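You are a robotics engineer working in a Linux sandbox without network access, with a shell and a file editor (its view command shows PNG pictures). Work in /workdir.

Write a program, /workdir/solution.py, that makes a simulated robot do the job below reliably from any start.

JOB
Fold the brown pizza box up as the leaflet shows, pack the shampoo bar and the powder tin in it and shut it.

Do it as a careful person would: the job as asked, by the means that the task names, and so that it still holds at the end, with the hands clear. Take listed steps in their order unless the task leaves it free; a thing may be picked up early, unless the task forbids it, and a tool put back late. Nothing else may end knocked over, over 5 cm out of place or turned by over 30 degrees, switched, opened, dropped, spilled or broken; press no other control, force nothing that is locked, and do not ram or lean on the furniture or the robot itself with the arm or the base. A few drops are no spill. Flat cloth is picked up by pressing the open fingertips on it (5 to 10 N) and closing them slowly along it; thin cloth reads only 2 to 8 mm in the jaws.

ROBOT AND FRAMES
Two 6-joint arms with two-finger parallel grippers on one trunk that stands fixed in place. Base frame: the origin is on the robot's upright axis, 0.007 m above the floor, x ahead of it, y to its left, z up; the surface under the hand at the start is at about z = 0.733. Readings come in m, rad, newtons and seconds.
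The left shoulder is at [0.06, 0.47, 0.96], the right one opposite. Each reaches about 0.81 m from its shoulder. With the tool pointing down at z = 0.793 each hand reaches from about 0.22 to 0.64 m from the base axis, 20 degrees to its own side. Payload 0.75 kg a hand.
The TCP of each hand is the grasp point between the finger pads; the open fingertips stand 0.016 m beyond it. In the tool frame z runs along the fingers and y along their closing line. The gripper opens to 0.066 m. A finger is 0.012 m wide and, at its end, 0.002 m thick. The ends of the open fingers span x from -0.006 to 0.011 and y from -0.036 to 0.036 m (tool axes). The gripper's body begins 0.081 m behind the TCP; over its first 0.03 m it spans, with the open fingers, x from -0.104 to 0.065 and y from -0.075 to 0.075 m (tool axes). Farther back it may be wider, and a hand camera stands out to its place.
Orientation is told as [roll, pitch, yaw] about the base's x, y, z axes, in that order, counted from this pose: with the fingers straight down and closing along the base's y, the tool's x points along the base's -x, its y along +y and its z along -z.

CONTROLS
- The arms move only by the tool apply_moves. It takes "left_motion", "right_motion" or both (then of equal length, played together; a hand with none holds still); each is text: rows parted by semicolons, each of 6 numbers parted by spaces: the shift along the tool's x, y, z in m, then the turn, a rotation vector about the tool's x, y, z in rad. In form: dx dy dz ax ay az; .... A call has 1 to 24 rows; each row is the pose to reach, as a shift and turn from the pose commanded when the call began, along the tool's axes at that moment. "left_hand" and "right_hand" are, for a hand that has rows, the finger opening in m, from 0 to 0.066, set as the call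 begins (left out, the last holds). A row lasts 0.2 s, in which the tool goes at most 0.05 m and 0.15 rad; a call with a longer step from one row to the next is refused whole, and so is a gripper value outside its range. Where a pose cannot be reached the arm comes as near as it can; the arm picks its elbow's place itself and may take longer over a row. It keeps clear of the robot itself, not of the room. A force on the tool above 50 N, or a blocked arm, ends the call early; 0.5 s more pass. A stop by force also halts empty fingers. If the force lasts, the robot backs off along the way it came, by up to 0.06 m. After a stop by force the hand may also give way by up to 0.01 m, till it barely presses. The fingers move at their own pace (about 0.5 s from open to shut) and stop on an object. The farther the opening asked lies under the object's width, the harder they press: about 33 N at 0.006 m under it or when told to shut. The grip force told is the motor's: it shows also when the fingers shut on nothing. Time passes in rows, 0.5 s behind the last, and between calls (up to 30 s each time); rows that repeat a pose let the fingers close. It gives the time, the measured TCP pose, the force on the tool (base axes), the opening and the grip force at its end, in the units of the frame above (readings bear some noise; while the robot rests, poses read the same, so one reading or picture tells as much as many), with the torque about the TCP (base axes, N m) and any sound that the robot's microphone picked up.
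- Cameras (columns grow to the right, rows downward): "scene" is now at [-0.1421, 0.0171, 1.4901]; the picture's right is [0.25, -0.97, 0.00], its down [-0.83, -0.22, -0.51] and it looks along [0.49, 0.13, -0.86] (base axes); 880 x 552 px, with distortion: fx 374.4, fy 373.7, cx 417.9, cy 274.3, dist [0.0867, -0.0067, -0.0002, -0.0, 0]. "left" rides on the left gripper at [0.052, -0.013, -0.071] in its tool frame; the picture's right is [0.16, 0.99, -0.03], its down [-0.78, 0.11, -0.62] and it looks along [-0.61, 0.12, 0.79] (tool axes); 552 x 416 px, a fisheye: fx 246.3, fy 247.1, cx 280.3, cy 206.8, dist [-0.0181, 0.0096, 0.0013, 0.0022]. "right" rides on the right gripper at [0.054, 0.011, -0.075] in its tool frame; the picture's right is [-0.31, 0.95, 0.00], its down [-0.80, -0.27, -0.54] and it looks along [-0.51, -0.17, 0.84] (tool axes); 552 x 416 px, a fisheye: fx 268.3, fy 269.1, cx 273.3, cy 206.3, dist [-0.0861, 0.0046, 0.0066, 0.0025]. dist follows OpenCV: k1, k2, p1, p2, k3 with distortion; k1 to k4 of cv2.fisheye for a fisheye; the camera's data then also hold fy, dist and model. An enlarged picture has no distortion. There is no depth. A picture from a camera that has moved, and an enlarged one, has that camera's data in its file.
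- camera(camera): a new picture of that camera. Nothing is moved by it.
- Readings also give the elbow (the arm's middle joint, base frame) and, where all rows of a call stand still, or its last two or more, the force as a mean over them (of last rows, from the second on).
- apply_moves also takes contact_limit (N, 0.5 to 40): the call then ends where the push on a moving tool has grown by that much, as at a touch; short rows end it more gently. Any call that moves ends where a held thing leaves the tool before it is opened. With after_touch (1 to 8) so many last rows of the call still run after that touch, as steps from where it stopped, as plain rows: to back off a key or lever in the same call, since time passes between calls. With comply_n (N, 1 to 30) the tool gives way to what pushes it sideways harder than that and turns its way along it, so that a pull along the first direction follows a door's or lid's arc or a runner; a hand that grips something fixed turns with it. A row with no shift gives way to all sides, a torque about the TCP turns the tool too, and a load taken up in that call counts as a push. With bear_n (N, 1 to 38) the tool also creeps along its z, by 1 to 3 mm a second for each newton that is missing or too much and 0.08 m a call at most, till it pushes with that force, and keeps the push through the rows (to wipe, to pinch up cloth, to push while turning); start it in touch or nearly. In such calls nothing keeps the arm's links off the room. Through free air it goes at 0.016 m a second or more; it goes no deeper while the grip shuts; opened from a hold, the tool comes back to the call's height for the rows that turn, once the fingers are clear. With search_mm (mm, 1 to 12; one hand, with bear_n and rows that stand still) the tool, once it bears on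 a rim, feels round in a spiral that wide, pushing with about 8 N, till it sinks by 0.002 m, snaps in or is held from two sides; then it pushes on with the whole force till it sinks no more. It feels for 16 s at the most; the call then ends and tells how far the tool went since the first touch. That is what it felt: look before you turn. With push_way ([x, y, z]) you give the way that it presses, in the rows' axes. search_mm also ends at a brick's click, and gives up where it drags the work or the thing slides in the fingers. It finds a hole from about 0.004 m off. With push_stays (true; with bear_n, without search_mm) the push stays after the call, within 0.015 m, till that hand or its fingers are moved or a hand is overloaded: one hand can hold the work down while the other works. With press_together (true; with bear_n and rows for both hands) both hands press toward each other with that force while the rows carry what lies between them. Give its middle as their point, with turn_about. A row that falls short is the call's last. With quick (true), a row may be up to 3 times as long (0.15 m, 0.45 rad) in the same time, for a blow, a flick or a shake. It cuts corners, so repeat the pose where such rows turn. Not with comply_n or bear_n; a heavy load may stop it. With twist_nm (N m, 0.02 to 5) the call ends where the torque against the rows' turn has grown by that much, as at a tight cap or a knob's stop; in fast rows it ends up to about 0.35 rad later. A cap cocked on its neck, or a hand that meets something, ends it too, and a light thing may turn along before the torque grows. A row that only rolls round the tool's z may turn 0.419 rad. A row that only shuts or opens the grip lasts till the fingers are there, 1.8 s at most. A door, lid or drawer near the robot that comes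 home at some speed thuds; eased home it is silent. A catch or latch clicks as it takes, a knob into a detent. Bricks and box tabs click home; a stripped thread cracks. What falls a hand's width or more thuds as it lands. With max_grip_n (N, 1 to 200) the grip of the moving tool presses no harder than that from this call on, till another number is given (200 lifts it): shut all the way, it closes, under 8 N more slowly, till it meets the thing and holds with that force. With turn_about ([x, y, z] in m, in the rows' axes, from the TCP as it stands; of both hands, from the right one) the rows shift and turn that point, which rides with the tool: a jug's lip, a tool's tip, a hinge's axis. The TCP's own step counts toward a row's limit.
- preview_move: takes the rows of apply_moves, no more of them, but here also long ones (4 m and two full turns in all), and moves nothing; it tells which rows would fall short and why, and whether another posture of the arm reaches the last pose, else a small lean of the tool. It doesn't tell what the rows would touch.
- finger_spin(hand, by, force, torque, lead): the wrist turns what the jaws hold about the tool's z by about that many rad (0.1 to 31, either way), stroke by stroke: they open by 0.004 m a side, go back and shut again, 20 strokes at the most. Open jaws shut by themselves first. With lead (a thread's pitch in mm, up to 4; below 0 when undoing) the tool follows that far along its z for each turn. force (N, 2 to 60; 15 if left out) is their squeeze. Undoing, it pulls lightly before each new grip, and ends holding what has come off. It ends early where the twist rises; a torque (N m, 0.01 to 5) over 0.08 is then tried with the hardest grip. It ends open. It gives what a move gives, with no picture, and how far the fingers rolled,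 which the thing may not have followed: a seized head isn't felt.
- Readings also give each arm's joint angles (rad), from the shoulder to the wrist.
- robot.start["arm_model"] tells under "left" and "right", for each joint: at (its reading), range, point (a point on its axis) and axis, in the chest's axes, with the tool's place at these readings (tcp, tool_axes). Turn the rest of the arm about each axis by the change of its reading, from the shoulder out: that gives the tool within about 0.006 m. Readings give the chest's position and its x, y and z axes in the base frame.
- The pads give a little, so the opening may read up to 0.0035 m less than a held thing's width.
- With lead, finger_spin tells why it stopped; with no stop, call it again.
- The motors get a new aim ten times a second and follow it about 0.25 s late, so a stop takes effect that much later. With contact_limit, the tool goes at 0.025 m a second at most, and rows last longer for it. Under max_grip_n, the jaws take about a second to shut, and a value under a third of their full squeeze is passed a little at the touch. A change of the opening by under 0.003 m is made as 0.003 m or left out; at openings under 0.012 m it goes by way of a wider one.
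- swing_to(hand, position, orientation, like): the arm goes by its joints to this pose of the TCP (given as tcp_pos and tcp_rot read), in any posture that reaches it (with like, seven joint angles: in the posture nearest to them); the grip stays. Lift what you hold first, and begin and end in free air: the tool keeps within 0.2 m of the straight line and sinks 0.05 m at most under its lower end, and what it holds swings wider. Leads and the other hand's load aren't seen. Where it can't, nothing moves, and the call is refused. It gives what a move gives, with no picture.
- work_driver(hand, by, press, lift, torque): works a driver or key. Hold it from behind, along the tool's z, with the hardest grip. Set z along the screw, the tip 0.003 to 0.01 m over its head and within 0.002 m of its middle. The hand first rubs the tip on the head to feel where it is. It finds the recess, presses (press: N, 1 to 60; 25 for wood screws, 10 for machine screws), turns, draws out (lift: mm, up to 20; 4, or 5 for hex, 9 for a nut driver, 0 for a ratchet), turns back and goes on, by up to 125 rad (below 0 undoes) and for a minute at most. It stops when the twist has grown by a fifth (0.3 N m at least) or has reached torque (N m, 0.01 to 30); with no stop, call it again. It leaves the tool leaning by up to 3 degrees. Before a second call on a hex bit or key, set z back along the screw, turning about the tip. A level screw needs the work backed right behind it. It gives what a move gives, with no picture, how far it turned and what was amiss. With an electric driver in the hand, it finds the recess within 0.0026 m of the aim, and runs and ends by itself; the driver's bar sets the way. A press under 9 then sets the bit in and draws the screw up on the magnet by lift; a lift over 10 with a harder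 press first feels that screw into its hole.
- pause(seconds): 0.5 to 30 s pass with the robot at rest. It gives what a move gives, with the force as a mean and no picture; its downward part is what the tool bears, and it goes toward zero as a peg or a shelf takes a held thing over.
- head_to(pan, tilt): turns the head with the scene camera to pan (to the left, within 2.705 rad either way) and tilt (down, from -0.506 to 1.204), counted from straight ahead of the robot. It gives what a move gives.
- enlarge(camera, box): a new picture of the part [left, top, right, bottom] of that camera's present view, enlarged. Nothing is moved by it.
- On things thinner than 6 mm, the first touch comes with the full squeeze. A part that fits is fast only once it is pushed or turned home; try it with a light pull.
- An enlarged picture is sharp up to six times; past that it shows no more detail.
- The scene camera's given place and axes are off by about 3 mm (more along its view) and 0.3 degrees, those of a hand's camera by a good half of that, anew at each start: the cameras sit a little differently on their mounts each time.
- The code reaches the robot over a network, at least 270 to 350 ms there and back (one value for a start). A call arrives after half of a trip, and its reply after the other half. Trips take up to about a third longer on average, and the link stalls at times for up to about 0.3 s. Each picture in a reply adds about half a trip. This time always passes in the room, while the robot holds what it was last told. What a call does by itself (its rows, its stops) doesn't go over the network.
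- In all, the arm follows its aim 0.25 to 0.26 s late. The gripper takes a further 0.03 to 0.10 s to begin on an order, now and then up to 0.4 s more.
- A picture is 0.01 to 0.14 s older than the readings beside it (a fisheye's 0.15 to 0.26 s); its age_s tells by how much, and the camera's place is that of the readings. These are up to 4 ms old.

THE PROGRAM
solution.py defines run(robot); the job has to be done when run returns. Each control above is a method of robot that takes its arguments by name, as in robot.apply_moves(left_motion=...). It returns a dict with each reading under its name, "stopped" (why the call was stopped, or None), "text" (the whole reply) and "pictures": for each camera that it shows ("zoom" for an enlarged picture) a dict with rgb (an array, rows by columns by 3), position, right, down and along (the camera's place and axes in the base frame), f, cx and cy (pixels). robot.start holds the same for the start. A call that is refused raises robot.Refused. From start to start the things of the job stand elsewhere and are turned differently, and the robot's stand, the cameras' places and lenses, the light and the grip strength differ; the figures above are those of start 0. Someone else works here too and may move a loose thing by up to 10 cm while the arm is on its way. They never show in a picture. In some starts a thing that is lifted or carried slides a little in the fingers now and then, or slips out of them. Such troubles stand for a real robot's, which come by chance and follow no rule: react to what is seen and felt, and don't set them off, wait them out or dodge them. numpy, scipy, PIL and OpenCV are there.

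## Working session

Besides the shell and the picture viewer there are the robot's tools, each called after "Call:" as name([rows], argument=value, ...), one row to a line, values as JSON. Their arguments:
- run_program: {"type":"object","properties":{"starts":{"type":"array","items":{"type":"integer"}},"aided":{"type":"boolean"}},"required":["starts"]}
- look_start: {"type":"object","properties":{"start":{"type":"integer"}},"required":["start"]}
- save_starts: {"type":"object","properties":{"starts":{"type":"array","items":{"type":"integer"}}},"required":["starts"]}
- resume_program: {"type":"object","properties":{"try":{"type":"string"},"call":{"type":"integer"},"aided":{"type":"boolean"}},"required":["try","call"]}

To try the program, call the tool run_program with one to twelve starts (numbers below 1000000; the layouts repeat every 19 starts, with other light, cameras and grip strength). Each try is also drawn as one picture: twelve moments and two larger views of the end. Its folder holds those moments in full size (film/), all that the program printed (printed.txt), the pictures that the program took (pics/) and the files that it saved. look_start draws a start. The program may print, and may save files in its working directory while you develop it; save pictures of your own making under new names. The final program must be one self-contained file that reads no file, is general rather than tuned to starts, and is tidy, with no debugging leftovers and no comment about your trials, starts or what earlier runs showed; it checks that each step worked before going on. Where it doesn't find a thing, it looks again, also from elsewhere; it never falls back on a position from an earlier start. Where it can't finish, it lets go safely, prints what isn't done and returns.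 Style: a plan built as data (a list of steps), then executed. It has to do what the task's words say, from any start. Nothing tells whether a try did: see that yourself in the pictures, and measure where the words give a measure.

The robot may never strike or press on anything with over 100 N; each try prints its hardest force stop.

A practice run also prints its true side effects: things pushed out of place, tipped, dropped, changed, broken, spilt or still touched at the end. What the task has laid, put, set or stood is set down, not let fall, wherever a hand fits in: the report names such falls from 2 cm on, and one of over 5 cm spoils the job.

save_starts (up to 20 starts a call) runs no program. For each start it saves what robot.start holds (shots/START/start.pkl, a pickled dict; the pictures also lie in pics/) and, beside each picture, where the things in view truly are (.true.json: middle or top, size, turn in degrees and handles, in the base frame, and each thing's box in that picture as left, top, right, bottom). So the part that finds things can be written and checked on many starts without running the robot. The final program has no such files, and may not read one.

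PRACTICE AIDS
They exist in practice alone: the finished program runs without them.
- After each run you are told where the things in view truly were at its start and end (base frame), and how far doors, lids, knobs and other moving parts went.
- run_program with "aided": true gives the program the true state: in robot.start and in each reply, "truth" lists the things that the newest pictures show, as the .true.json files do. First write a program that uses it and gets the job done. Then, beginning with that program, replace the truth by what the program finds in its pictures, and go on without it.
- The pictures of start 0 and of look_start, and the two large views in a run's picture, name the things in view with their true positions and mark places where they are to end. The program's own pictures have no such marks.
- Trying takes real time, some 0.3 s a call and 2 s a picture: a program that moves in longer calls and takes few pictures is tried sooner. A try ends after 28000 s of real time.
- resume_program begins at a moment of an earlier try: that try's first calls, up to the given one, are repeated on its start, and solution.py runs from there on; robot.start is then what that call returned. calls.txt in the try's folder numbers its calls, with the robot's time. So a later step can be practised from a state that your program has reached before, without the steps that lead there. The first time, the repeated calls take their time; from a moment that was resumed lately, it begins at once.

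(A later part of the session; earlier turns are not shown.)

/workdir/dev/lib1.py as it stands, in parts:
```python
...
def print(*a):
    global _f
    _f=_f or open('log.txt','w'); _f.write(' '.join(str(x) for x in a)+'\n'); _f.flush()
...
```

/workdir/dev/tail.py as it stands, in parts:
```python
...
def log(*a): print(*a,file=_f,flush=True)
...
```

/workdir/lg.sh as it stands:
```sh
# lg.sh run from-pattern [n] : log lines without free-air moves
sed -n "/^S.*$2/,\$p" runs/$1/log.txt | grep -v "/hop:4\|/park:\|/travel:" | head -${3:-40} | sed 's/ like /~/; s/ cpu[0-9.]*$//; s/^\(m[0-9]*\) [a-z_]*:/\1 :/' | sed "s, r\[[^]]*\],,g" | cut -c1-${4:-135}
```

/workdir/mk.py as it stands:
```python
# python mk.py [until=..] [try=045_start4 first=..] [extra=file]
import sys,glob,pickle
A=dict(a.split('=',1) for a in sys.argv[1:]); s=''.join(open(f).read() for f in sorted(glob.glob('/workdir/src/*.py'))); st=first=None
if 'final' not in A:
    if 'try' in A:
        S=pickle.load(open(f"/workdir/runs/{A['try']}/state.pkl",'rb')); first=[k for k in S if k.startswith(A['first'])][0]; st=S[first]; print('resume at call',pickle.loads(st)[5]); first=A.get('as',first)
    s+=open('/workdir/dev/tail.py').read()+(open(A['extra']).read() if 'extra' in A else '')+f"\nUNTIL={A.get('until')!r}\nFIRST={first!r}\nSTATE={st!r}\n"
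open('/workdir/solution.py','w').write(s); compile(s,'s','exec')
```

View /workdir/v/a.jpg

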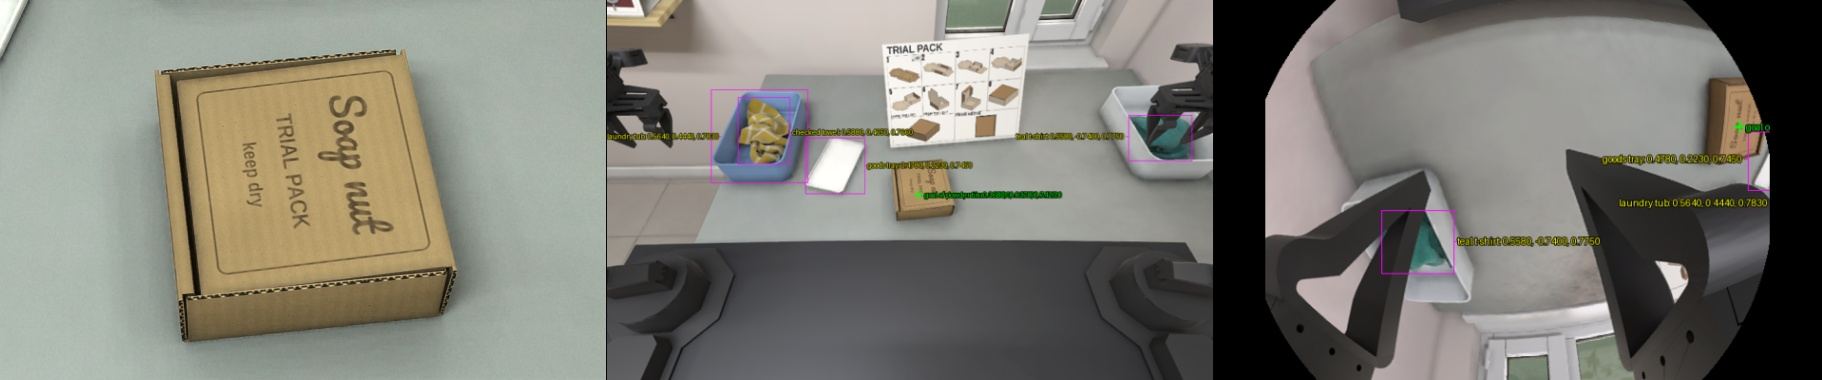

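```bash
cd /workdir && python mk.py; cat > sm.sh <<'E'
# sm.sh NNN : last state line of each start of a run
for d in runs/$1_*; do echo "$(basename $d) $(grep '^S' $d/log.txt | tail -1 | cut -c1-170)"; done
E
```

```text
(no output)
```

Call:
run_program(starts=[0,1,3,6,8,16,18,23], aided=true)

```text
start 0: the program ran to its end; ended at 974 s after 498 calls; force stops 0; side effects: none; picture: runs/054_start0/film.png
truly, at the start (base frame, m): brown pizza box middle [0.433, -0.114, 0.735], turned 138.0 degrees; shampoo bar middle [0.553, 0.135, 0.748], turned -179.0 degrees; brown pizza box inside top [0.432, -0.115, 0.736], turned 138.0 degrees; powder tin middle [0.465, 0.15, 0.747], turned 108.0 degrees; brown pizza box back wall middle [0.366, -0.189, 0.735], turned to -0.0 degrees (shut 90.0, open 0.0); brown pizza box lid middle [0.303, -0.261, 0.735], turned to 0.0 degrees (shut 90.0, open 0.0); brown pizza box left back ear middle [0.445, -0.258, 0.735], turned to 0.0 degrees (shut 90.0, open 0.0); brown pizza box right front ear middle [0.422, 0.033, 0.735], turned to -0.0 degrees (shut 90.0, open 0.0); brown pizza box right back ear middle [0.287, -0.119, 0.735], turned to 0.0 degrees (shut 90.0, open 0.0); brown pizza box left lid wing middle [0.372, -0.326, 0.735], turned to 0.0 degrees (shut 90.0, open 0.0); brown pizza box right lid wing middle [0.229, -0.2, 0.735], turned to 0.0 degrees (shut 90.0, open 0.0); brown pizza box right side middle [0.354, -0.043, 0.735], turned to -0.0 degrees (shut 90.0, open 0.0); brown pizza box left side middle [0.512, -0.184, 0.735], turned to -0.0 degrees (shut 90.0, open 0.0); brown pizza box lid flap middle [0.242, -0.329, 0.735], turned to 0.0 degrees (shut 90.0, open 0.0); goods tray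 middle [0.517, 0.164, 0.739], turned 79.0 degrees; brown pizza box front wall middle [0.5, -0.038, 0.735], turned to -0.0 degrees (shut 90.0, open 0.0)
truly, at the end (base frame, m): brown pizza box middle [0.445, -0.163, 0.735], turned 172.0 degrees; shampoo bar middle [0.553, 0.135, 0.748], turned -179.0 degrees; brown pizza box inside top [0.445, -0.165, 0.736], turned 172.0 degrees; powder tin middle [0.465, 0.15, 0.747], turned 108.0 degrees; brown pizza box lid flap middle [0.405, -0.448, 0.735], turned to 0.0 degrees (shut 90.0, open 0.0); brown pizza box right lid wing middle [0.322, -0.347, 0.735], turned to 0.4 degrees (shut 90.0, open 0.0); brown pizza box lid middle [0.417, -0.358, 0.735], turned to 0.0 degrees (shut 90.0, open 0.0); brown pizza box right back ear middle [0.346, -0.251, 0.758], turned to 0.0 degrees (shut 90.0, open 0.0); brown pizza box left lid wing middle [0.511, -0.374, 0.735], turned to 0.2 degrees (shut 90.0, open 0.0); brown pizza box back wall middle [0.431, -0.263, 0.735], turned to -0.0 degrees (shut 90.0, open 0.0); brown pizza box left back ear middle [0.518, -0.275, 0.758], turned to -0.6 degrees (shut 90.0, open 0.0); brown pizza box right side middle [0.36, -0.151, 0.758], turned to 79.8 degrees (shut 90.0, open 0.0)
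truly, parts that move: brown pizza box back wall turns from 90 (shut) to 0 (open) degrees: -0 at the start, -0.9 to 0.3 on the way, -0 at the end; brown pizza box lid turns from 90 (shut) to 0 (open) degrees: 0 at the start, -0.3 to 0.2 on the way, 0 at the end; brown pizza box left back ear turns from 90 (shut) to 0 (open) degrees: 0 at the start, -6 to 0.6 on the way, -0.6 at the end; brown pizza box right front ear turns from 90 (shut) to 0 (open) degrees: -0 at the start, -9.1 to 0.6 on the way, 0 at the end; brown pizza box right back ear turns from 90 (shut) to 0 (open) degrees: 0 at the start, -9.1 to 0.5 on the way, 0 at the end; brown pizza box left lid wing turns from 90 (shut) to 0 (open) degrees: 0 at the start, 0 to 0.2 on the way, 0.2 at the end; brown pizza box right lid wing turns from 90 (shut) to 0 (open) degrees: 0 at the start, 0 to 0.4 on the way, 0.4 at the end; brown pizza box right side turns from 90 (shut) to 0 (open) degrees: -0 at the start, -0 to 139.3 on the way, 79.8 at the end
Trying to drag it within reach: the check did not pass.
Trying to drag it within reach: the check did not pass.
Trying to raise the far side: it does not come off the table.
Trying to raise the far side: it does not come off the table.
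Trying to crease the near side: the check did not pass.
Trying to crease the near side: the check did not pass.
Trying to crease the near side: the check did not pass.
FAILED crease the near side

start 1: the program ran to its end; ended at 305 s after 149 calls; force stops 6, the hardest at 57 N; side effects: none; picture: runs/054_start1/film.png
truly, at the start (base frame, m): brown pizza box middle [0.339, -0.315, 0.747], turned 152.0 degrees; shampoo bar middle [0.501, -0.033, 0.759], turned 137.0 degrees; brown pizza box inside top [0.338, -0.317, 0.749], turned 152.0 degrees; powder tin middle [0.408, -0.048, 0.759], turned 92.0 degrees; leaflet middle [0.646, -0.35, 0.879], turned -111.0 degrees; brown pizza box left side middle [0.433, -0.364, 0.747], turned to -0.0 degrees (shut 90.0, open 0.0); brown pizza box left back ear middle [0.386, -0.453, 0.747], turned to 0.0 degrees (shut 90.0, open 0.0); brown pizza box left front ear middle [0.48, -0.273, 0.747], turned to -0.0 degrees (shut 90.0, open 0.0); brown pizza box back wall middle [0.292, -0.404, 0.747], turned to -0.0 degrees (shut 90.0, open 0.0); brown pizza box front wall middle [0.386, -0.226, 0.747], turned to -0.0 degrees (shut 90.0, open 0.0); brown pizza box left lid wing middle [0.331, -0.536, 0.747], turned to 0.0 degrees (shut 90.0, open 0.0); brown pizza box wall top middle [0.399, -0.202, 0.747], turned to -0.0 degrees (shut 90.0, open 0.0); brown pizza box inner wall middle [0.411, -0.178, 0.747], turned to 0.0 degrees (shut 90.0, open 0.0); brown pizza box lid middle [0.248, -0.489, 0.747], turned to 0.0 degrees (shut 90.0, open 0.0); brown pizza box right side middle [0.246, -0.266, 0.747], turned to -0.0 degrees (shut 90.0, open 0.0); brown pizza box right back ear middle [0.199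, -0.355, 0.747], turned to 0.0 degrees (shut 90.0, open 0.0)
truly, at the end (base frame, m): brown pizza box middle [0.35, -0.315, 0.747], turned 152.0 degrees; shampoo bar middle [0.501, -0.033, 0.759], turned 137.0 degrees; brown pizza box inside top [0.349, -0.317, 0.749], turned 152.0 degrees; powder tin middle [0.408, -0.048, 0.759], turned 92.0 degrees; brown pizza box lid middle [0.259, -0.489, 0.747], turned to -0.0 degrees (shut 90.0, open 0.0); brown pizza box left lid wing middle [0.342, -0.536, 0.747], turned to 0.0 degrees (shut 90.0, open 0.0); brown pizza box back wall middle [0.303, -0.404, 0.747], turned to 0.0 degrees (shut 90.0, open 0.0); brown pizza box lid flap middle [0.216, -0.569, 0.747], turned to 0.0 degrees (shut 90.0, open 0.0); brown pizza box left back ear middle [0.397, -0.453, 0.747], turned to 0.1 degrees (shut 90.0, open 0.0); brown pizza box right lid wing middle [0.173, -0.447, 0.747], turned to 0.0 degrees (shut 90.0, open 0.0); brown pizza box right back ear middle [0.21, -0.355, 0.747], turned to 0.1 degrees (shut 90.0, open 0.0); brown pizza box left side middle [0.443, -0.364, 0.747], turned to 0.1 degrees (shut 90.0, open 0.0); brown pizza box right side middle [0.256, -0.266, 0.747], turned to 0.1 degrees (shut 90.0, open 0.0); brown pizza box front wall middle [0.396, -0.226, 0.747], turned to 0.1 degrees (shut 90.0, open 0.0); brown pizza box left front ear middle [0.491, -0.273, 0.747], turned to 0.0 degrees (shut 90.0, open 0.0); leaflet middle [0.646, -0.35, 0.879], turned -111.0 degrees
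truly, parts that move: brown pizza box left side turns from 90 (shut) to 0 (open) degrees: -0 at the start, -0 to 0.1 on the way, 0.1 at the end; brown pizza box left back ear turns from 90 (shut) to 0 (open) degrees: 0 at the start, 0 to 0.1 on the way, 0.1 at the end; brown pizza box left front ear turns from 90 (shut) to 0 (open) degrees: -0 at the start, -0 to -0 on the way, 0 at the end; brown pizza box back wall turns from 90 (shut) to 0 (open) degrees: -0 at the start, -0 to -0 on the way, 0 at the end; brown pizza box front wall turns from 90 (shut) to 0 (open) degrees: -0 at the start, -0 to 0.1 on the way, 0.1 at the end; brown pizza box left lid wing turns from 90 (shut) to 0 (open) degrees: 0 at the start, 0 to 0 on the way, 0 at the end; brown pizza box wall top turns from 90 (shut) to 0 (open) degrees: -0 at the start, -0 to -0 on the way, -0 at the end; brown pizza box inner wall turns from 90 (shut) to 0 (open) degrees: 0 at the start, 0 to 0 on the way, 0 at the end
Trying to drag it within reach: stopped in row 5 (right hand): the force on the tool passed its limit at 56 N (the readings are from after the stop); the commanded pose is now the measured one.
Trying to drag it within reach: stopped in row 5 (right hand): the force on the tool passed its limit at 54 N (the readings are from after the stop); the commanded pose is now the measured one.
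Trying to drag it within reach: stopped in row 6 (right hand): the force on the tool passed its limit at 53 N (the readings are from after the stop); the commanded pose is now the measured one.
Trying to drag it within reach: stopped in row 6 (right hand): the force on the tool passed its limit at 57 N (the readings are from after the stop); the commanded pose is now the measured one.
Trying to drag it within reach: stopped in row 6 (right hand): the force on the tool passed its limit at 56 N (the readings are from after the stop); the commanded pose is now the measured one.
Trying to drag it within reach: stopped in row 5 (right hand): the force on the tool passed its limit at 55 N (the readings are from after the stop); the commanded pose is now the measured one.
FAILED drag it within reach

start 3: the program ran to its end; ended at 385 s after 187 calls; force stops 1, the hardest at 59 N; side effects: none; picture: runs/054_start3/film.png
truly, at the start (base frame, m): brown pizza box middle [0.338, -0.251, 0.735], turned 169.0 degrees; shampoo bar middle [0.469, 0.029, 0.747], turned -21.0 degrees; brown pizza box inside top [0.338, -0.253, 0.736], turned 169.0 degrees; powder tin middle [0.381, -0.008, 0.746], turned -105.0 degrees; leaflet middle [0.622, -0.367, 0.866], turned -82.0 degrees; brown pizza box left side middle [0.442, -0.272, 0.735], turned to -0.0 degrees (shut 90.0, open 0.0); brown pizza box left back ear middle [0.423, -0.37, 0.735], turned to 0.0 degrees (shut 90.0, open 0.0); brown pizza box back wall middle [0.319, -0.35, 0.735], turned to -0.0 degrees (shut 90.0, open 0.0); brown pizza box left front ear middle [0.462, -0.171, 0.735], turned to -0.0 degrees (shut 90.0, open 0.0); brown pizza box left lid wing middle [0.394, -0.465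, 0.735], turned to 0.0 degrees (shut 90.0, open 0.0); brown pizza box lid middle [0.301, -0.444, 0.735], turned to 0.0 degrees (shut 90.0, open 0.0); brown pizza box front wall middle [0.358, -0.152, 0.735], turned to -0.0 degrees (shut 90.0, open 0.0); brown pizza box wall top middle [0.363, -0.126, 0.735], turned to -0.0 degrees (shut 90.0, open 0.0); brown pizza box inner wall middle [0.368, -0.099, 0.735], turned to 0.0 degrees (shut 90.0, open 0.0); brown pizza box right side middle [0.235, -0.231, 0.735], turned to -0.0 degrees (shut 90.0, open 0.0); brown pizza box right back ear middle [0.216, -0.329, 0.735], turned to 0.0 degrees (shut 90.0, open 0.0)
truly, at the end (base frame, m): brown pizza box middle [0.256, -0.424, 0.735], turned -175.0 degrees; shampoo bar middle [0.469, 0.029, 0.747], turned -21.0 degrees; brown pizza box inside top [0.256, -0.426, 0.736], turned -175.0 degrees; powder tin middle [0.381, -0.008, 0.746], turned -105.0 degrees; brown pizza box left side middle [0.361, -0.415, 0.735], turned to 0.0 degrees (shut 90.0, open 0.0); brown pizza box front wall middle [0.248, -0.324, 0.735], turned to 0.0 degrees (shut 90.0, open 0.0); brown pizza box left front ear middle [0.353, -0.313, 0.735], turned to 0.2 degrees (shut 90.0, open 0.0); brown pizza box wall top middle [0.246, -0.296, 0.735], turned to -0.0 degrees (shut 90.0, open 0.0); brown pizza box back wall middle [0.264, -0.525, 0.735], turned to -0.0 degrees (shut 90.0, open 0.0); brown pizza box left back ear middle [0.369, -0.515, 0.735], turned to 0.2 degrees (shut 90.0, open 0.0); brown pizza box right side middle [0.151, -0.433, 0.735], turned to 0.0 degrees (shut 90.0, open 0.0); brown pizza box inner wall middle [0.243, -0.269, 0.735], turned to 0.0 degrees (shut 90.0, open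 0.0); brown pizza box right front ear middle [0.143, -0.331, 0.735], turned to 0.0 degrees (shut 90.0, open 0.0); brown pizza box right back ear middle [0.159, -0.533, 0.735], turned to 0.0 degrees (shut 90.0, open 0.0); brown pizza box lid middle [0.272, -0.62, 0.735], turned to -0.0 degrees (shut 90.0, open 0.0); brown pizza box left lid wing middle [0.367, -0.615, 0.735], turned to 0.1 degrees (shut 90.0, open 0.0)
truly, parts that move: brown pizza box left side turns from 90 (shut) to 0 (open) degrees: -0 at the start, -0 to 0.6 on the way, 0 at the end; brown pizza box left back ear turns from 90 (shut) to 0 (open) degrees: 0 at the start, 0 to 0.2 on the way, 0.2 at the end; brown pizza box back wall turns from 90 (shut) to 0 (open) degrees: -0 at the start, -0 to -0 on the way, -0 at the end; brown pizza box left front ear turns from 90 (shut) to 0 (open) degrees: -0 at the start, -0 to 0.2 on the way, 0.2 at the end; brown pizza box left lid wing turns from 90 (shut) to 0 (open) degrees: 0 at the start, 0 to 0.1 on the way, 0.1 at the end; brown pizza box lid turns from 90 (shut) to 0 (open) degrees: 0 at the start, 0 to 0 on the way, -0 at the end; brown pizza box front wall turns from 90 (shut) to 0 (open) degrees: -0 at the start, -0 to 0.1 on the way, 0 at the end; brown pizza box wall top turns from 90 (shut) to 0 (open) degrees: -0 at the start, -0 to -0 on the way, -0 at the end
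Trying to drag it within reach: the check did not pass.
Trying to raise the far side: the right hand did not get where it was sent.
The right hand could not draw back: the right hand did not get where it was sent.
Trying to raise the far side: stopped in row 3 (right hand): the force on the tool passed its limit at 59 N (the readings are from after the stop); the commanded pose is now the measured one.
Trying to raise the far side: the right hand did not get where it was sent.
The right hand could not draw back: the right hand did not get where it was sent.
FAILED raise the far side
The right hand could not draw back: the right hand did not get where it was sent.

start 6: the program ran to its end; ended at 606 s after 330 calls; force stops 0; side effects: none; picture: runs/054_start6/film.png
truly, at the start (base frame, m): brown pizza box middle [0.471, -0.109, 0.74], turned 178.0 degrees; shampoo bar middle [0.306, 0.166, 0.753], turned 76.0 degrees; brown pizza box inside top [0.471, -0.111, 0.742], turned 178.0 degrees; powder tin middle [0.29, 0.252, 0.753], turned -161.0 degrees; goods tray middle [0.312, 0.216, 0.745], turned 10.0 degrees; brown pizza box right side middle [0.366, -0.105, 0.74], turned to -0.0 degrees (shut 90.0, open 0.0); brown pizza box inner wall middle [0.477, 0.046, 0.74], turned to 0.0 degrees (shut 90.0, open 0.0); brown pizza box right back ear middle [0.362, -0.205, 0.74], turned to 0.0 degrees (shut 90.0, open 0.0); laundry tub middle [0.526, 0.444, 0.783], turned -75.0 degrees; brown pizza box right front ear middle [0.37, -0.003, 0.74], turned to -0.0 degrees (shut 90.0, open 0.0); brown pizza box wall top middle [0.476, 0.019, 0.74], turned to -0.0 degrees (shut 90.0, open 0.0); checked towel middle [0.545, 0.469, 0.767],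 its own corners [[0.47, 0.434, 0.744], [0.537, 0.375, 0.759], [0.641, 0.568, 0.809], [0.504, 0.409, 0.788]], 18% lying open; brown pizza box back wall middle [0.468, -0.21, 0.74], turned to -0.0 degrees (shut 90.0, open 0.0); brown pizza box front wall middle [0.475, -0.009, 0.74], turned to -0.0 degrees (shut 90.0, open 0.0); brown pizza box right lid wing middle [0.369, -0.305, 0.74], turned to 0.0 degrees (shut 90.0, open 0.0); brown pizza box lid middle [0.464, -0.305, 0.74], turned to 0.0 degrees (shut 90.0, open 0.0)
truly, at the end (base frame, m): brown pizza box middle [0.445, -0.115, 0.741], turned 166.0 degrees; shampoo bar middle [0.306, 0.166, 0.753], turned 76.0 degrees; brown pizza box inside top [0.445, -0.117, 0.742], turned 166.0 degrees; powder tin middle [0.29, 0.252, 0.753], turned -161.0 degrees; brown pizza box lid flap middle [0.374, -0.394, 0.741], turned to 0.0 degrees (shut 90.0, open 0.0); laundry tub middle [0.526, 0.444, 0.783], turned -75.0 degrees; checked towel middle [0.545, 0.469, 0.767], its own corners [[0.47, 0.434, 0.744], [0.537, 0.375, 0.759], [0.641, 0.568, 0.809], [0.504, 0.409, 0.788]], 18% lying open; brown pizza box right lid wing middle [0.303, -0.285, 0.741], turned to 0.0 degrees (shut 90.0, open 0.0); brown pizza box lid middle [0.396, -0.306, 0.74], turned to 0.0 degrees (shut 90.0, open 0.0); brown pizza box left lid wing middle [0.488, -0.332, 0.741], turned to 0.2 degrees (shut 90.0, open 0.0); goods tray middle [0.312, 0.216, 0.745], turned 10.0 degrees; brown pizza box back wall middle [0.42, -0.213, 0.741], turned to -0.0 degrees (shut 90.0, open 0.0); brown pizza box right back ear middle [0.318, -0.186, 0.741], turned to 0.1 degrees (shut 90.0, open 0.0); brown pizza box left back ear middle [0.518, -0.238, 0.754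], turned to 0.1 degrees (shut 90.0, open 0.0)
truly, parts that move: brown pizza box right side turns from 90 (shut) to 0 (open) degrees: -0 at the start, -0 to -0 on the way, 0 at the end; brown pizza box inner wall turns from 90 (shut) to 0 (open) degrees: 0 at the start, 0 to 0 on the way, -0 at the end; brown pizza box right back ear turns from 90 (shut) to 0 (open) degrees: 0 at the start, 0 to 0.1 on the way, 0.1 at the end; brown pizza box right front ear turns from 90 (shut) to 0 (open) degrees: -0 at the start, -0 to 0.1 on the way, 0.1 at the end; brown pizza box wall top turns from 90 (shut) to 0 (open) degrees: -0 at the start, -0 to -0 on the way, 0 at the end; brown pizza box back wall turns from 90 (shut) to 0 (open) degrees: -0 at the start, -0 to -0 on the way, -0 at the end; brown pizza box front wall turns from 90 (shut) to 0 (open) degrees: -0 at the start, -0 to 0.2 on the way, 0 at the end; brown pizza box right lid wing turns from 90 (shut) to 0 (open) degrees: 0 at the start, 0 to 0 on the way, 0 at the end
Trying to drag it within reach: the check did not pass.
Trying to raise the far side: it does not come off the table.
Trying to raise the far side: it does not come off the table.
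Trying to raise the far side: it does not come off the table.
FAILED raise the far side

start 8: the program ran to its end; ended at 563 s after 279 calls; force stops 1, the hardest at 50 N; side effects: none; picture: runs/054_start8/film.png
truly, at the start (base frame, m): brown pizza box middle [0.43, -0.122, 0.743], turned -145.0 degrees; shampoo bar middle [0.397, 0.113, 0.755], turned -121.0 degrees; brown pizza box inside top [0.431, -0.124, 0.744], turned -145.0 degrees; powder tin middle [0.334, 0.134, 0.756], turned -135.0 degrees; brown pizza box right side middle [0.343, -0.182, 0.743], turned to 0.0 degrees (shut 90.0, open 0.0); brown pizza box right back ear middle [0.4, -0.264, 0.743], turned to 0.0 degrees (shut 90.0, open 0.0); goods tray middle [0.376, 0.123, 0.747], turned 89.0 degrees; brown pizza box back wall middle [0.487, -0.205, 0.743], turned to -0.0 degrees (shut 90.0, open 0.0); brown pizza box right front ear middle [0.285, -0.098, 0.743], turned to -0.0 degrees (shut 90.0, open 0.0); brown pizza box inner wall middle [0.342, 0.006, 0.743], turned to -0.0 degrees (shut 90.0, open 0.0); brown pizza box front wall middle [0.373, -0.039, 0.743], turned to -0.0 degrees (shut 90.0, open 0.0); brown pizza box wall top middle [0.357, -0.017, 0.743], turned to -0.0 degrees (shut 90.0, open 0.0); brown pizza box right lid wing middle [0.465, -0.34, 0.743], turned to 0.0 degrees (shut 90.0, open 0.0); brown pizza box left front ear middle [0.459, 0.022, 0.743], turned to 0.0 degrees (shut 90.0, open 0.0); brown pizza box lid middle [0.541, -0.284, 0.743], turned to 0.0 degrees (shut 90.0, open 0.0); brown pizza box left side middle [0.517, -0.062, 0.743], turned to 0.0 degrees (shut 90.0, open 0.0)
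truly, at the end (base frame, m): brown pizza box middle [0.521, -0.141, 0.743], turned -157.0 degrees; shampoo bar middle [0.397, 0.113, 0.755], turned -121.0 degrees; brown pizza box inside top [0.522, -0.143, 0.744], turned -157.0 degrees; powder tin middle [0.334, 0.134, 0.756], turned -135.0 degrees; checked towel middle [0.399, 0.451, 0.768], its own corners [[0.342, 0.397, 0.746], [0.433, 0.359, 0.755], [0.458, 0.583, 0.775], [0.364, 0.387, 0.809]], 18% lying open; laundry tub middle [0.396, 0.422, 0.783], turned -58.0 degrees; brown pizza box right lid wing middle [0.513, -0.362, 0.743], turned to 0.1 degrees (shut 90.0, open 0.0); brown pizza box right back ear middle [0.472, -0.271, 0.761], turned to 0.5 degrees (shut 90.0, open 0.0); brown pizza box right side middle [0.432, -0.18, 0.761], turned to 50.3 degrees (shut 90.0, open 0.0)
truly, parts that move: brown pizza box right side turns from 90 (shut) to 0 (open) degrees: 0 at the start, 0 to 88.5 on the way, 50.3 at the end; brown pizza box right back ear turns from 90 (shut) to 0 (open) degrees: 0 at the start, 0 to 0.6 on the way, 0.5 at the end; brown pizza box back wall turns from 90 (shut) to 0 (open) degrees: -0 at the start, -0.1 to 0.1 on the way, 0 at the end; brown pizza box right front ear turns from 90 (shut) to 0 (open) degrees: -0 at the start, -0 to 1.3 on the way, 0.6 at the end; brown pizza box inner wall turns from 90 (shut) to 0 (open) degrees: -0 at the start, -0 to -0 on the way, 0 at the end; brown pizza box front wall turns from 90 (shut) to 0 (open) degrees: -0 at the start, -0 to 1 on the way, -0 at the end; brown pizza box wall top turns from 90 (shut) to 0 (open) degrees: -0 at the start, -0 to -0 on the way, 0 at the end; brown pizza box right lid wing turns from 90 (shut) to 0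 (open) degrees: 0 at the start, 0 to 0.1 on the way, 0.1 at the end
Trying to raise the near side: stopped in row 2 (right hand): the force on the tool passed its limit at 50 N (the readings are from after the stop); the commanded pose is now the measured one.
Trying to raise the near side: the work is out of reach of the right hand.
The right hand could not draw back: the right hand did not get where it was sent.
Trying to raise the near side: the work is out of reach of the right hand.
FAILED raise the near side

start 16: the program ran to its end; ended at 360 s after 168 calls; force stops 1, the hardest at 50 N; side effects: trial box on the floor; picture: runs/054_start16/film.png
truly, at the start (base frame, m): brown pizza box middle [0.402, -0.064, 0.751], turned -156.0 degrees; shampoo bar middle [0.327, 0.215, 0.762], turned -5.0 degrees; brown pizza box inside top [0.402, -0.065, 0.752], turned -156.0 degrees; powder tin middle [0.401, 0.265, 0.763], turned 77.0 degrees; goods tray middle [0.349, 0.238, 0.755], turned -66.0 degrees; brown pizza box right side middle [0.305, -0.107, 0.751], turned to -0.0 degrees (shut 90.0, open 0.0); brown pizza box right front ear middle [0.263, -0.014, 0.751], turned to -0.0 degrees (shut 90.0, open 0.0); brown pizza box right back ear middle [0.347, -0.198, 0.751], turned to 0.0 degrees (shut 90.0, open 0.0); brown pizza box front wall middle [0.36, 0.028, 0.751], turned to -0.0 degrees (shut 90.0, open 0.0); brown pizza box back wall middle [0.443, -0.156, 0.751], turned to -0.0 degrees (shut 90.0, open 0.0); brown pizza box wall top middle [0.349, 0.053, 0.751], turned to -0.0 degrees (shut 90.0, open 0.0); brown pizza box inner wall middle [0.338, 0.078, 0.751], turned to 0.0 degrees (shut 90.0, open 0.0); brown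 pizza box left side middle [0.498, -0.02, 0.751], turned to -0.0 degrees (shut 90.0, open 0.0); brown pizza box left front ear middle [0.456, 0.073, 0.751], turned to -0.0 degrees (shut 90.0, open 0.0); brown pizza box left back ear middle [0.539, -0.112, 0.751], turned to 0.0 degrees (shut 90.0, open 0.0); brown pizza box right lid wing middle [0.397, -0.285, 0.751], turned to 0.0 degrees (shut 90.0, open 0.0)
truly, at the end (base frame, m): brown pizza box middle [0.15, -0.322, 0.05], turned 11.0 degrees; shampoo bar middle [0.327, 0.215, 0.762], turned -5.0 degrees; powder tin middle [0.401, 0.265, 0.763], turned 77.0 degrees; goods tray middle [0.349, 0.238, 0.755], turned -66.0 degrees; laundry tub middle [0.493, 0.529, 0.791], turned -76.0 degrees; checked towel middle [0.507, 0.557, 0.783], its own corners [[0.422, 0.519, 0.754], [0.506, 0.455, 0.762], [0.611, 0.678, 0.835], [0.441, 0.508, 0.816]], 18% lying open; leaflet middle [0.659, 0.057, 0.882], turned -71.0 degrees
truly, parts that move: brown pizza box right side turns from 90 (shut) to 0 (open) degrees: -0 at the start, -0 to 1 on the way, 0.9 at the end; brown pizza box right front ear turns from 90 (shut) to 0 (open) degrees: -0 at the start, -0 to 0.4 on the way, 0.3 at the end; brown pizza box right back ear turns from 90 (shut) to 0 (open) degrees: 0 at the start, 0 to 0.6 on the way, 0.6 at the end; brown pizza box front wall turns from 90 (shut) to 0 (open) degrees: -0 at the start, -0 to 0.3 on the way, 0 at the end; brown pizza box back wall turns from 90 (shut) to 0 (open) degrees: -0 at the start, -0 to 0.5 on the way, -0 at the end; brown pizza box wall top turns from 90 (shut) to 0 (open) degrees: -0 at the start, -0 to -0 on the way, 0 at the end; brown pizza box inner wall turns from 90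 (shut) to 0 (open) degrees: 0 at the start, 0 to 0 on the way, 0 at the end; brown pizza box left side turns from 90 (shut) to 0 (open) degrees: -0 at the start, -0 to 133.5 on the way, 58.7 at the end
Trying to raise the far side: stopped in row 16 (right hand): the force on the tool passed its limit at 50 N (the readings are from after the stop); the commanded pose is now the measured one.
Trying to raise the far side: the box is not to be made out.
Trying to raise the far side: the box is not to be made out.
The right hand could not draw back: the work is out of reach of the right hand.
FAILED raise the far side
The right hand could not draw back: the work is out of reach of the right hand.

start 18: the program ran to its end; ended at 351 s after 137 calls; force stops 0; side effects: none; picture: runs/054_start18/film.png
truly, at the start (base frame, m): brown pizza box middle [0.345, -0.057, 0.734], turned -154.0 degrees; shampoo bar middle [0.298, 0.353, 0.747], turned -17.0 degrees; brown pizza box inside top [0.346, -0.059, 0.736], turned -154.0 degrees; powder tin middle [0.415, 0.307, 0.747], turned 126.0 degrees; goods tray middle [0.35, 0.326, 0.739], turned -100.0 degrees; brown pizza box front wall middle [0.301, 0.034, 0.734], turned to -0.0 degrees (shut 90.0, open 0.0); brown pizza box wall top middle [0.289, 0.058, 0.734], turned to -0.0 degrees (shut 90.0, open 0.0); brown pizza box right front ear middle [0.206, -0.011, 0.734], turned to -0.0 degrees (shut 90.0, open 0.0); brown pizza box inner wall middle [0.278, 0.083, 0.734], turned to 0.0 degrees (shut 90.0, open 0.0); brown pizza box right side middle [0.25, -0.103, 0.734], turned to -0.0 degrees (shut 90.0, open 0.0); brown pizza box left front ear middle [0.395, 0.081, 0.734], turned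 to -0.0 degrees (shut 90.0, open 0.0); brown pizza box left side middle [0.44, -0.011, 0.734], turned to -0.0 degrees (shut 90.0, open 0.0); brown pizza box back wall middle [0.389, -0.148, 0.734], turned to -0.0 degrees (shut 90.0, open 0.0); brown pizza box right back ear middle [0.294, -0.193, 0.734], turned to 0.0 degrees (shut 90.0, open 0.0); laundry tub middle [0.483, 0.549, 0.774], turned -77.0 degrees; brown pizza box left back ear middle [0.484, -0.101, 0.734], turned to 0.0 degrees (shut 90.0, open 0.0)
truly, at the end (base frame, m): brown pizza box middle [0.345, -0.057, 0.734], turned -154.0 degrees; shampoo bar middle [0.298, 0.353, 0.747], turned -17.0 degrees; brown pizza box inside top [0.346, -0.059, 0.736], turned -154.0 degrees; powder tin middle [0.415, 0.307, 0.747], turned 126.0 degrees; brown pizza box right lid wing middle [0.346, -0.278, 0.734], turned to 0.0 degrees (shut 90.0, open 0.0); brown pizza box right front ear middle [0.206, -0.011, 0.734], turned to -0.0 degrees (shut 90.0, open 0.0); brown pizza box lid flap middle [0.471, -0.315, 0.734], turned to 0.0 degrees (shut 90.0, open 0.0); brown pizza box right side middle [0.25, -0.103, 0.734], turned to -0.0 degrees (shut 90.0, open 0.0); brown pizza box front wall middle [0.301, 0.034, 0.734], turned to -0.0 degrees (shut 90.0, open 0.0); brown pizza box wall top middle [0.289, 0.058, 0.734], turned to -0.0 degrees (shut 90.0, open 0.0); brown pizza box inner wall middle [0.278, 0.083, 0.734], turned to 0.0 degrees (shut 90.0, open 0.0); brown pizza box lid middle [0.431, -0.234, 0.734], turned to 0.0 degrees (shut 90.0, open 0.0); brown pizza box right back ear middle [0.294, -0.193, 0.734], turned to 0.0 degrees (shut 90.0, open 0.0); brown pizza box left front ear middle [0.395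, 0.081, 0.734], turned to -0.0 degrees (shut 90.0, open 0.0); brown pizza box back wall middle [0.389, -0.148, 0.734], turned to -0.0 degrees (shut 90.0, open 0.0); brown pizza box left side middle [0.44, -0.011, 0.734], turned to -0.0 degrees (shut 90.0, open 0.0)
truly, parts that move: brown pizza box front wall turns from 90 (shut) to 0 (open) degrees: -0 at the start, -0 to -0 on the way, -0 at the end; brown pizza box wall top turns from 90 (shut) to 0 (open) degrees: -0 at the start, -0 to -0 on the way, -0 at the end; brown pizza box right front ear turns from 90 (shut) to 0 (open) degrees: -0 at the start, -0 to -0 on the way, -0 at the end; brown pizza box inner wall turns from 90 (shut) to 0 (open) degrees: 0 at the start, 0 to 0 on the way, 0 at the end; brown pizza box right side turns from 90 (shut) to 0 (open) degrees: -0 at the start, -0 to -0 on the way, -0 at the end; brown pizza box left front ear turns from 90 (shut) to 0 (open) degrees: -0 at the start, -0 to -0 on the way, -0 at the end; brown pizza box left side turns from 90 (shut) to 0 (open) degrees: -0 at the start, -0 to -0 on the way, -0 at the end; brown pizza box back wall turns from 90 (shut) to 0 (open) degrees: -0 at the start, -0 to -0 on the way, -0 at the end
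Trying to calibrate on it: the left hand did not get where it was sent.
The left hand could not draw back: the left hand did not get where it was sent.
Trying to calibrate on it: the left hand did not get where it was sent.
The left hand could not draw back: the left hand did not get where it was sent.
Trying to calibrate on it: the left hand did not get where it was sent.
The left hand could not draw back: the left hand did not get where it was sent.
FAILED calibrate on it
The left hand could not draw back: the left hand did not get where it was sent.

start 23: the program ran to its end; ended at 570 s after 315 calls; force stops 0; side effects: none; picture: runs/054_start23/film.png
truly, at the start (base frame, m): brown pizza box middle [0.344, -0.149, 0.746], turned 175.0 degrees; shampoo bar middle [0.433, 0.139, 0.759], turned 73.0 degrees; brown pizza box inside top [0.344, -0.151, 0.748], turned 175.0 degrees; powder tin middle [0.422, 0.228, 0.759], turned 35.0 degrees; brown pizza box inner wall middle [0.358, 0.005, 0.746], turned to 0.0 degrees (shut 90.0, open 0.0); brown pizza box wall top middle [0.356, -0.022, 0.746], turned to -0.0 degrees (shut 90.0, open 0.0); goods tray middle [0.444, 0.186, 0.751], turned 0.0 degrees; brown pizza box front wall middle [0.353, -0.049, 0.746], turned to -0.0 degrees (shut 90.0, open 0.0); brown pizza box right front ear middle [0.248, -0.038, 0.746], turned to -0.0 degrees (shut 90.0, open 0.0); brown pizza box left front ear middle [0.458, -0.057, 0.746], turned to -0.0 degrees (shut 90.0, open 0.0); brown pizza box right side middle [0.239, -0.14, 0.746], turned to -0.0 degrees (shut 90.0, open 0.0); brown pizza box back wall middle [0.335, -0.25, 0.746], turned to -0.0 degrees (shut 90.0, open 0.0); brown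 pizza box left side middle [0.449, -0.159, 0.746], turned to -0.0 degrees (shut 90.0, open 0.0); brown pizza box right back ear middle [0.23, -0.24, 0.746], turned to 0.0 degrees (shut 90.0, open 0.0); brown pizza box left back ear middle [0.44, -0.259, 0.746], turned to 0.0 degrees (shut 90.0, open 0.0); brown pizza box lid middle [0.326, -0.345, 0.746], turned to 0.0 degrees (shut 90.0, open 0.0)
truly, at the end (base frame, m): brown pizza box middle [0.28, -0.152, 0.746], turned 160.0 degrees; shampoo bar middle [0.433, 0.139, 0.759], turned 73.0 degrees; brown pizza box inside top [0.279, -0.153, 0.748], turned 160.0 degrees; powder tin middle [0.422, 0.228, 0.759], turned 35.0 degrees; brown pizza box left lid wing middle [0.3, -0.372, 0.746], turned to 0.0 degrees (shut 90.0, open 0.0); brown pizza box lid flap middle [0.18, -0.421, 0.746], turned to 0.0 degrees (shut 90.0, open 0.0); brown pizza box lid middle [0.212, -0.336, 0.746], turned to -0.0 degrees (shut 90.0, open 0.0); brown pizza box left back ear middle [0.339, -0.281, 0.761], turned to 0.0 degrees (shut 90.0, open 0.0); brown pizza box back wall middle [0.245, -0.246, 0.746], turned to 0.0 degrees (shut 90.0, open 0.0); brown pizza box right lid wing middle [0.121, -0.306, 0.746], turned to 0.0 degrees (shut 90.0, open 0.0); brown pizza box left side middle [0.374, -0.187, 0.762], turned to 38.7 degrees (shut 90.0, open 0.0); laundry tub middle [0.637, 0.403, 0.786], turned -91.0 degrees; checked towel middle [0.653, 0.427, 0.777], its own corners [[0.564, 0.415, 0.75], [0.619, 0.329, 0.759], [0.772, 0.508, 0.829], [0.578, 0.393, 0.815]], 18% lying open; brown pizza box right back ear middle [0.146, -0.209, 0.746], turned to 0.0 degrees (shut 90.0, open 0.0); goods tray middle [0.444, 0.186, 0.751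], turned 0.0 degrees
truly, parts that move: brown pizza box inner wall turns from 90 (shut) to 0 (open) degrees: 0 at the start, 0 to 0 on the way, 0 at the end; brown pizza box wall top turns from 90 (shut) to 0 (open) degrees: -0 at the start, -0 to -0 on the way, -0 at the end; brown pizza box front wall turns from 90 (shut) to 0 (open) degrees: -0 at the start, -0 to 0.1 on the way, 0 at the end; brown pizza box right front ear turns from 90 (shut) to 0 (open) degrees: -0 at the start, -0 to 0.1 on the way, 0 at the end; brown pizza box left front ear turns from 90 (shut) to 0 (open) degrees: -0 at the start, -0.1 to -0 on the way, -0.1 at the end; brown pizza box right side turns from 90 (shut) to 0 (open) degrees: -0 at the start, -0 to -0 on the way, 0 at the end; brown pizza box back wall turns from 90 (shut) to 0 (open) degrees: -0 at the start, -0 to 0.1 on the way, 0 at the end; brown pizza box left side turns from 90 (shut) to 0 (open) degrees: -0 at the start, -0 to 80.2 on the way, 38.7 at the end
Trying to raise the far side: it does not come off the table.
Trying to raise the far side: it does not come off the table.
Trying to raise the far side: it does not come off the table.
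FAILED raise the far side
```

```bash
cd /workdir && grep -m1 -B3 "let_go" runs/054_start18/log.txt | cut -c1-130; echo; sh lg.sh 054_start1 drag 9 140|tail -6; echo; cat > dev/pry.py <<'E'
import sys,re
for run in sys.argv[1:]:
    print(run); o=''; n=0
    for l in open(f'/workdir/runs/{run}/log.txt'):
        m=re.match(r'L.* ([fn]s) (\S+) like',l)
        if m:
            if '|' in o and n<9: print(o); n+=1
            o=f'{l.split()[0]} {m[1]} {m[2]}'
        m=re.match(r'm\d+ raise_side:\d+/pry:(\d+) r \[(\S+) \S+ (\S+) ?\] e\[(\S+) .*?\] r\[\S+ (\S+) .*?\] w(\S+) F\[(\S+) \S+ (\S+)\](.*)',l)
        if m and m[1] in('13','14','18'):
            a=re.search(r'[fn]s=(\d+)',m[9]); b=re.search(r'box\[(\d+)',m[9])
            o+=f" | z{m[3]} ex{float(m[4]):.0f} r{m[5]} w{float(m[6]):.0f} F{m[7]},{m[8]}"+(f' a{a[1]}' if a else '')+(f' b{b[1]}' if b else '')+(' STOP' if 'STOP' in l else '')
    if '|' in o and n<9: print(o)
E
python dev/pry.py 054_start0 054_start6 054_start23
```

```text
m53 calibrate:6/travel:17 l [72.6 95.9 95.8] e[-2 -1.1 -0.3] r[-0.7 0.1 -0.4] w65.9 F[-2 5 3]
m54 calibrate:7/settle:4 l [73.8 97.6 95.7] e[-0.8 0.7 -0.4] r[-0.5 -0.2 0.2] w65.9 F[-2 5 2]
m56 calibrate:6/travel:17 l [71.7 69.2 104.9] e[30.4 87.1 -25.7] r[-3.9 -44.8 -34.1] w65.9 F[-6 3 1]
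m57 let_go:4 l [87 85.5 102.7] e[15.3 16.3 -2.1] r[-0.7 -11.6 -10.3] w65.9 F[4 -5 -3]

m67 :3/pin:6 r [-2 -48.3 28.5] e[-2 1.7 0.5] w65.9 F[-4 -2 2]
L68 pic25 err[2.3 3.3 0.3] ~0.92
m69 :3/pin:8 r [0.1 -48.2 4.1] e[0.1 1.8 1.1] w65.9 F[3 1 2]
m70 :3/pin:9 r [0.1 -48.5 2.9] e[0.1 1.5 -0.1] w65.9 F[0 0 13]
m71 :3/pin:12 r [0.1 -48.5 3 ] e[0.1 1.5 0 ] w65.9 F[1 -1 15]
m72 :4 r [2.4 -50.1 4.7] e[-42.9 -13.3 1.7] w65.2 F[-1 1 8] STOP stopped in row 5 (right hand): the force on the tool passed its limit at 56

054_start0
L112 fs -0/0 | z1.1 ex4 r-0.3 w61 F-1,26 | z0.9 ex8 r-0.5 w42 F11,16 b407 | z2.6 ex-5 r1 w0 F5,11 b405
L121 fs -0/0 | z1.9 ex4 r-0.1 w61 F0,36 | z1 ex10 r-0.8 w34 F11,15
L128 fs -0/0 | z0.8 ex0 r-0 w62 F3,29 | z1 ex2 r0 w54 F6,18 b398 | z2.7 ex-10 r1.3 w0 F3,9 b407
L137 fs 0/0 | z2.2 ex4 r-0.4 w63 F-4,29 | z0.9 ex12 r-1 w30 F12,16
L144 fs -0/0 | z1 ex1 r0.1 w61 F1,26 | z1.4 ex1 r-0.2 w53 F10,16 | z2.3 ex-8 r1.2 w0 F5,7 b407
L153 fs 0/0 | z1.2 ex3 r-0.3 w62 F-7,29 | z0.8 ex8 r-0.4 w44 F11,17 b410 | z2.6 ex-4 r1 w0 F4,12 b409
L162 fs 0/0 | z1.7 ex4 r-0.1 w61 F2,34 | z0.7 ex10 r-0.7 w32 F9,18
L169 fs 0/0 | z0.7 ex0 r0.2 w62 F0,27 | z0.9 ex4 r0 w53 F10,15 b402 | z2.5 ex-8 r1.4 w0 F3,9 b407
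L178 fs 0/0 | z2.2 ex3 r-0.2 w62 F1,34 | z1.1 ex11 r-0.9 w27 F10,15 b405
054_start6
L93 fs -0/0 | z2 ex3 r-0.1 w61 F-5,30 | z1.8 ex6 r-0.7 w44 F10,17 | z3.2 ex-12 r2.2 w1 F-1,18 b411
L102 fs -0/0 | z2.4 ex4 r-0.3 w60 F4,33 | z1.7 ex10 r-1.4 w37 F14,16
L109 fs -0/0 | z1.3 ex2 r-0.1 w62 F1,27 | z1.8 ex3 r-0.2 w52 F10,18 b408 | z4.7 ex-14 r2.4 w9 F-1,16 a2
L118 fs 2/2 | z2.5 ex4 r-0.5 w60 F4,33 | z1.7 ex12 r-1.7 w35 F15,17 a0 b413
L125 fs 3/2 | z1.8 ex3 r0 w62 F10,29 | z1.8 ex1 r0.4 w51 F6,20 | z12.3 ex-2 r0.7 w45 F8,18 a27 b405
L133 fs 7/7 | z2.8 ex0 r0.2 w61 F6,20 | z2.9 ex0 r0.2 w52 F4,11 | z19.9 ex-0 r1 w44 F-4,24 a51 b400
L141 fs 21/21 | z2.9 ex1 r0.1 w59 F5,16 | z3.1 ex1 r0.1 w43 F8,6 b398 | z18.4 ex1 r0.5 w40 F-3,16 a69
L149 fs 34/34 | z3 ex1 r0 w53 F0,10 b396 | z8.6 ex9 r-0.7 w27 F8,8 a46 b392
L156 fs 34/34 | z2.8 ex3 r0.1 w54 F0,13 | z8.9 ex10 r-0.8 w27 F9,6 a46 b396
054_start23
L81 fs 0/0 | z0 ex3 r-0.4 w61 F0,28 | z0.2 ex6 r-0.6 w47 F11,15 b393 | z11.7 ex0 r0.5 w41 F8,15 a24 b384
L89 fs 5/5 | z1.7 ex1 r-0.1 w62 F2,17 | z1.9 ex0 r-0.1 w53 F7,9 | z18.8 ex-2 r1.4 w44 F-6,22 a48 b375
L97 fs 21/20 | z1.5 ex-0 r0.3 w59 F4,15 | z2 ex1 r0.1 w45 F5,5 | z17.7 ex-0 r0.9 w41 F-3,16 a67 b372
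L105 fs 33/32 | z1.6 ex1 r0.1 w55 F4,13 | z7 ex8 r-0.5 w29 F9,5 a42 b365
L112 fs 33/32 | z1.9 ex1 r-0 w54 F2,11 | z8.2 ex9 r-0.7 w28 F7,6 a44 b363
L119 fs 33/32 | z2.1 ex1 r-0.2 w54 F3,9 | z7.8 ex9 r-0.8 w28 F7,6 a44 b361
L126 fs 33/32 | z1.9 ex0 r0.1 w54 F-1,10 | z7.3 ex9 r-0.9 w29 F9,5 a42 b358
L133 fs 33/32 | z2.3 ex1 r-0.1 w54 F2,10 | z7.7 ex9 r-0.8 w28 F8,4 a44 b356
L140 fs 33/32 | z2 ex1 r0 w54 F2,10 | z8.1 ex9 r-0.7 w28 F7,6 a43 b352
```

```bash
cd /workdir && sed -n 54,58p runs/054_start18/calls.txt | cut -c1-200; grep "^S\|drag_blank:4" runs/054_start3/log.txt | cut -c1-150| tail -5; grep -m1 -B2 "let_go" runs/054_start3/log.txt | cut -c1-150; echo; grep -m1 -B3 -A6 STOP runs/054_start16/log.txt | cut -c1-150; echo;  grep -m1 -B3 -A6 STOP runs/054_start8/log.txt | cut -c1-150; grep "^L.*ns" runs/054_start0/log.txt | tail -4
```

```text
54 139.6 s apply_moves
55 139.9 s camera
56 143.3 s apply_moves
57 144.7 s apply_moves
58 146.7 s apply_moves
S67 t161 drag it within reach | [ 338. -251.  735.] 169.0 
m76 drag_blank:4 r [86.4 -187.4 2.2] e[-0.2 7.7 -0.8] r[0.5 0.4 0.4] w65.8 F[-6 3 12] box[370 -349 735 173]
m91 drag_blank:4 r [26.4 -101 2.3] e[-1.1 5.6 -0.7] r[0.4 0.2 -0.1] w66.0 F[-5 4 16] box[381 -407 735 -176]
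S94 t212 raise the far side | [ 383. -410.  735.] -176.0 
S187 t385 end | [ 256. -424.  735.] -175.0  cpu 29
m138 raise_side:15 r [77.5 1.2 9.8] e[-11 1.2 1.8] r[0.7 -18.2 -0.3] w44.4 F[3 -1 -3] box[290 -424 735 -174]
m139 raise_side:16 r [58.7 3.8 81.1] e[-29.8 3.8 1.1] r[0.4 -19.1 0.1] w44.4 F[4 1 -2]
m140 let_go:4 l [97.6 917.9 283.6] e[-1.2 -0.2 -4.7] r[-1.1 0.4 -0.1] w66.0 F[-3 -1 -3]

m122 raise_side:6/pry:14 r [86.6 -1.6 2.7] e[0.3 -1.6 -0.3] r[0.2 0 -0.2] w3.7 F[7 4 3] fs=83 box[373 -168 751 -165]
L123 pic33 err[ 4.1  3.7 -0.2] fs 85/87 like 0.97 cpu0.5
m124 raise_side:12 r [80.3 -1.3 2.9] e[-1.2 -1.3 -1.1] r[0.1 0.2 -0.1] w2.0 F[-1 -2 1] fs=88
m125 raise_side:13 r [78.1 -0.2 4.4] e[-1.4 -0.2 -0.7] r[0.4 0.9 0.3] w2.0 F[-1 -2 1] fs=133 STOP stopped in row 16 (right hand): the force on the too
m126 let_go:4 l [93.5 662.8 265.9] e[-1.4 -1.2 -6 ] r[-1.2 0.5 0 ] w66.0 F[2 0 0]
m127 let_go:4 r [83.5 0.9 14.4] e[5.4 1.1 10 ] r[-0.1 -1.1 0.6] w27.2 F[2 2 0] fs=101 box[370 -168 752 -165]
m128 let_go:6 r [37.7 0.2 55.3] e[-0.2 0.8 3.4] r[0.1 -0.2 0.6] w27.2 F[4 4 -5] fs=74 box[346 -176 751 -165]
m129 let_go:7/travel:17 r [35.6 -0.2 132.6] e[-2.3 0.4 2.6] r[0.1 -0.4 0.8] w27.2 F[-1 -2 -4]
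m130 let_go:8/park:3 r [-162.8 -303.4 267.9] e[-2.6 -0.5 -4 ] r[0.9 -0.7 0 ] w27.2 F[-5 0 -3]
m131 raise_side:3/hop:4 r [101 2.2 58.8] e[-4.5 2.2 -1.2] r[-0.3 -0 0.6] w66.0 F[-5 -4 1]

m144 crease_side:13 r [54 -3.2 10.1] e[-6.4 -3.2 -1 ] r[-0.7 1.4 -1 ] w35.0 F[4 3 13] fs=113
m145 crease_side:13 r [54 -2.6 11.1] e[-3.5 -2.6 -1.2] r[0.1 0.6 -1.2] w30.9 F[1 -1 11] fs=121
m146 crease_side:13 r [50.8 -1.4 10.6] e[-3.8 -1.4 -2.1] r[1.6 2.3 -0.7] w25.6 F[5 -2 19] fs=130 box[395 -192 743 -156]
m147 crease_side:13 r [49.6 -0.6 10.9] e[-2.2 -0.6 -1 ] r[1 2.4 -0 ] w22.5 F[-1 1 2] fs=134 box[393 -192 743 -156] STOP stopped in row 3 (right hand):
m148 crease_side:13 r [49.7 -0.3 10.8] e[-2.1 -0.3 -1.1] r[1.1 2.4 -0.2] w22.5 F[0 1 0] STOP stopped in row 1 (right hand): the held thing left the to
m149 crease_side:13 r [47.8 -0.5 10 ] e[-4 -0.5 -1.9] r[1.1 2.2 -0.1] w21.0 F[5 0 25] fs=137 ffe=-4 fbe=-4
m150 crease_side:14 r [58.7 0.8 23.9] e[-8.2 0.8 -2.5] r[1.1 2.6 0.4] w62.7 F[0 -3 13] fs=78 ffe=-1 fbe=-1 box[388 -193 743 -155]
m151 crease_side:15 r [74.9 -1 11.6] e[-0.5 -1 0.1] r[-0.3 -0.2 0.1] w65.2 F[-5 -3 6] box[395 -194 743 -156]
m152 crease_side:16 r [77.6 0.3 77.9] e[-3.9 0.3 -2.1] r[-0.1 0.1 0.1] w65.7 F[0 1 -4]
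L153 pic40 err[-1.2  4.3 -0.8] fs 75/77 like 0.97 cpu0.5
L445 pic86 err[ 5.3  1.4 -0.3] ns 58/70 like 0.96 cpu0.6
L461 pic88 err[ 5.2  1.4 -0.1] ns 58/76 like 0.96 cpu0.6
L477 pic90 err[4.7 1.3 0.2] ns 56/78 like 0.96 cpu0.6
L493 pic92 err[4.8 1.1 0.1] ns 56/80 like 0.95 cpu0.6
```

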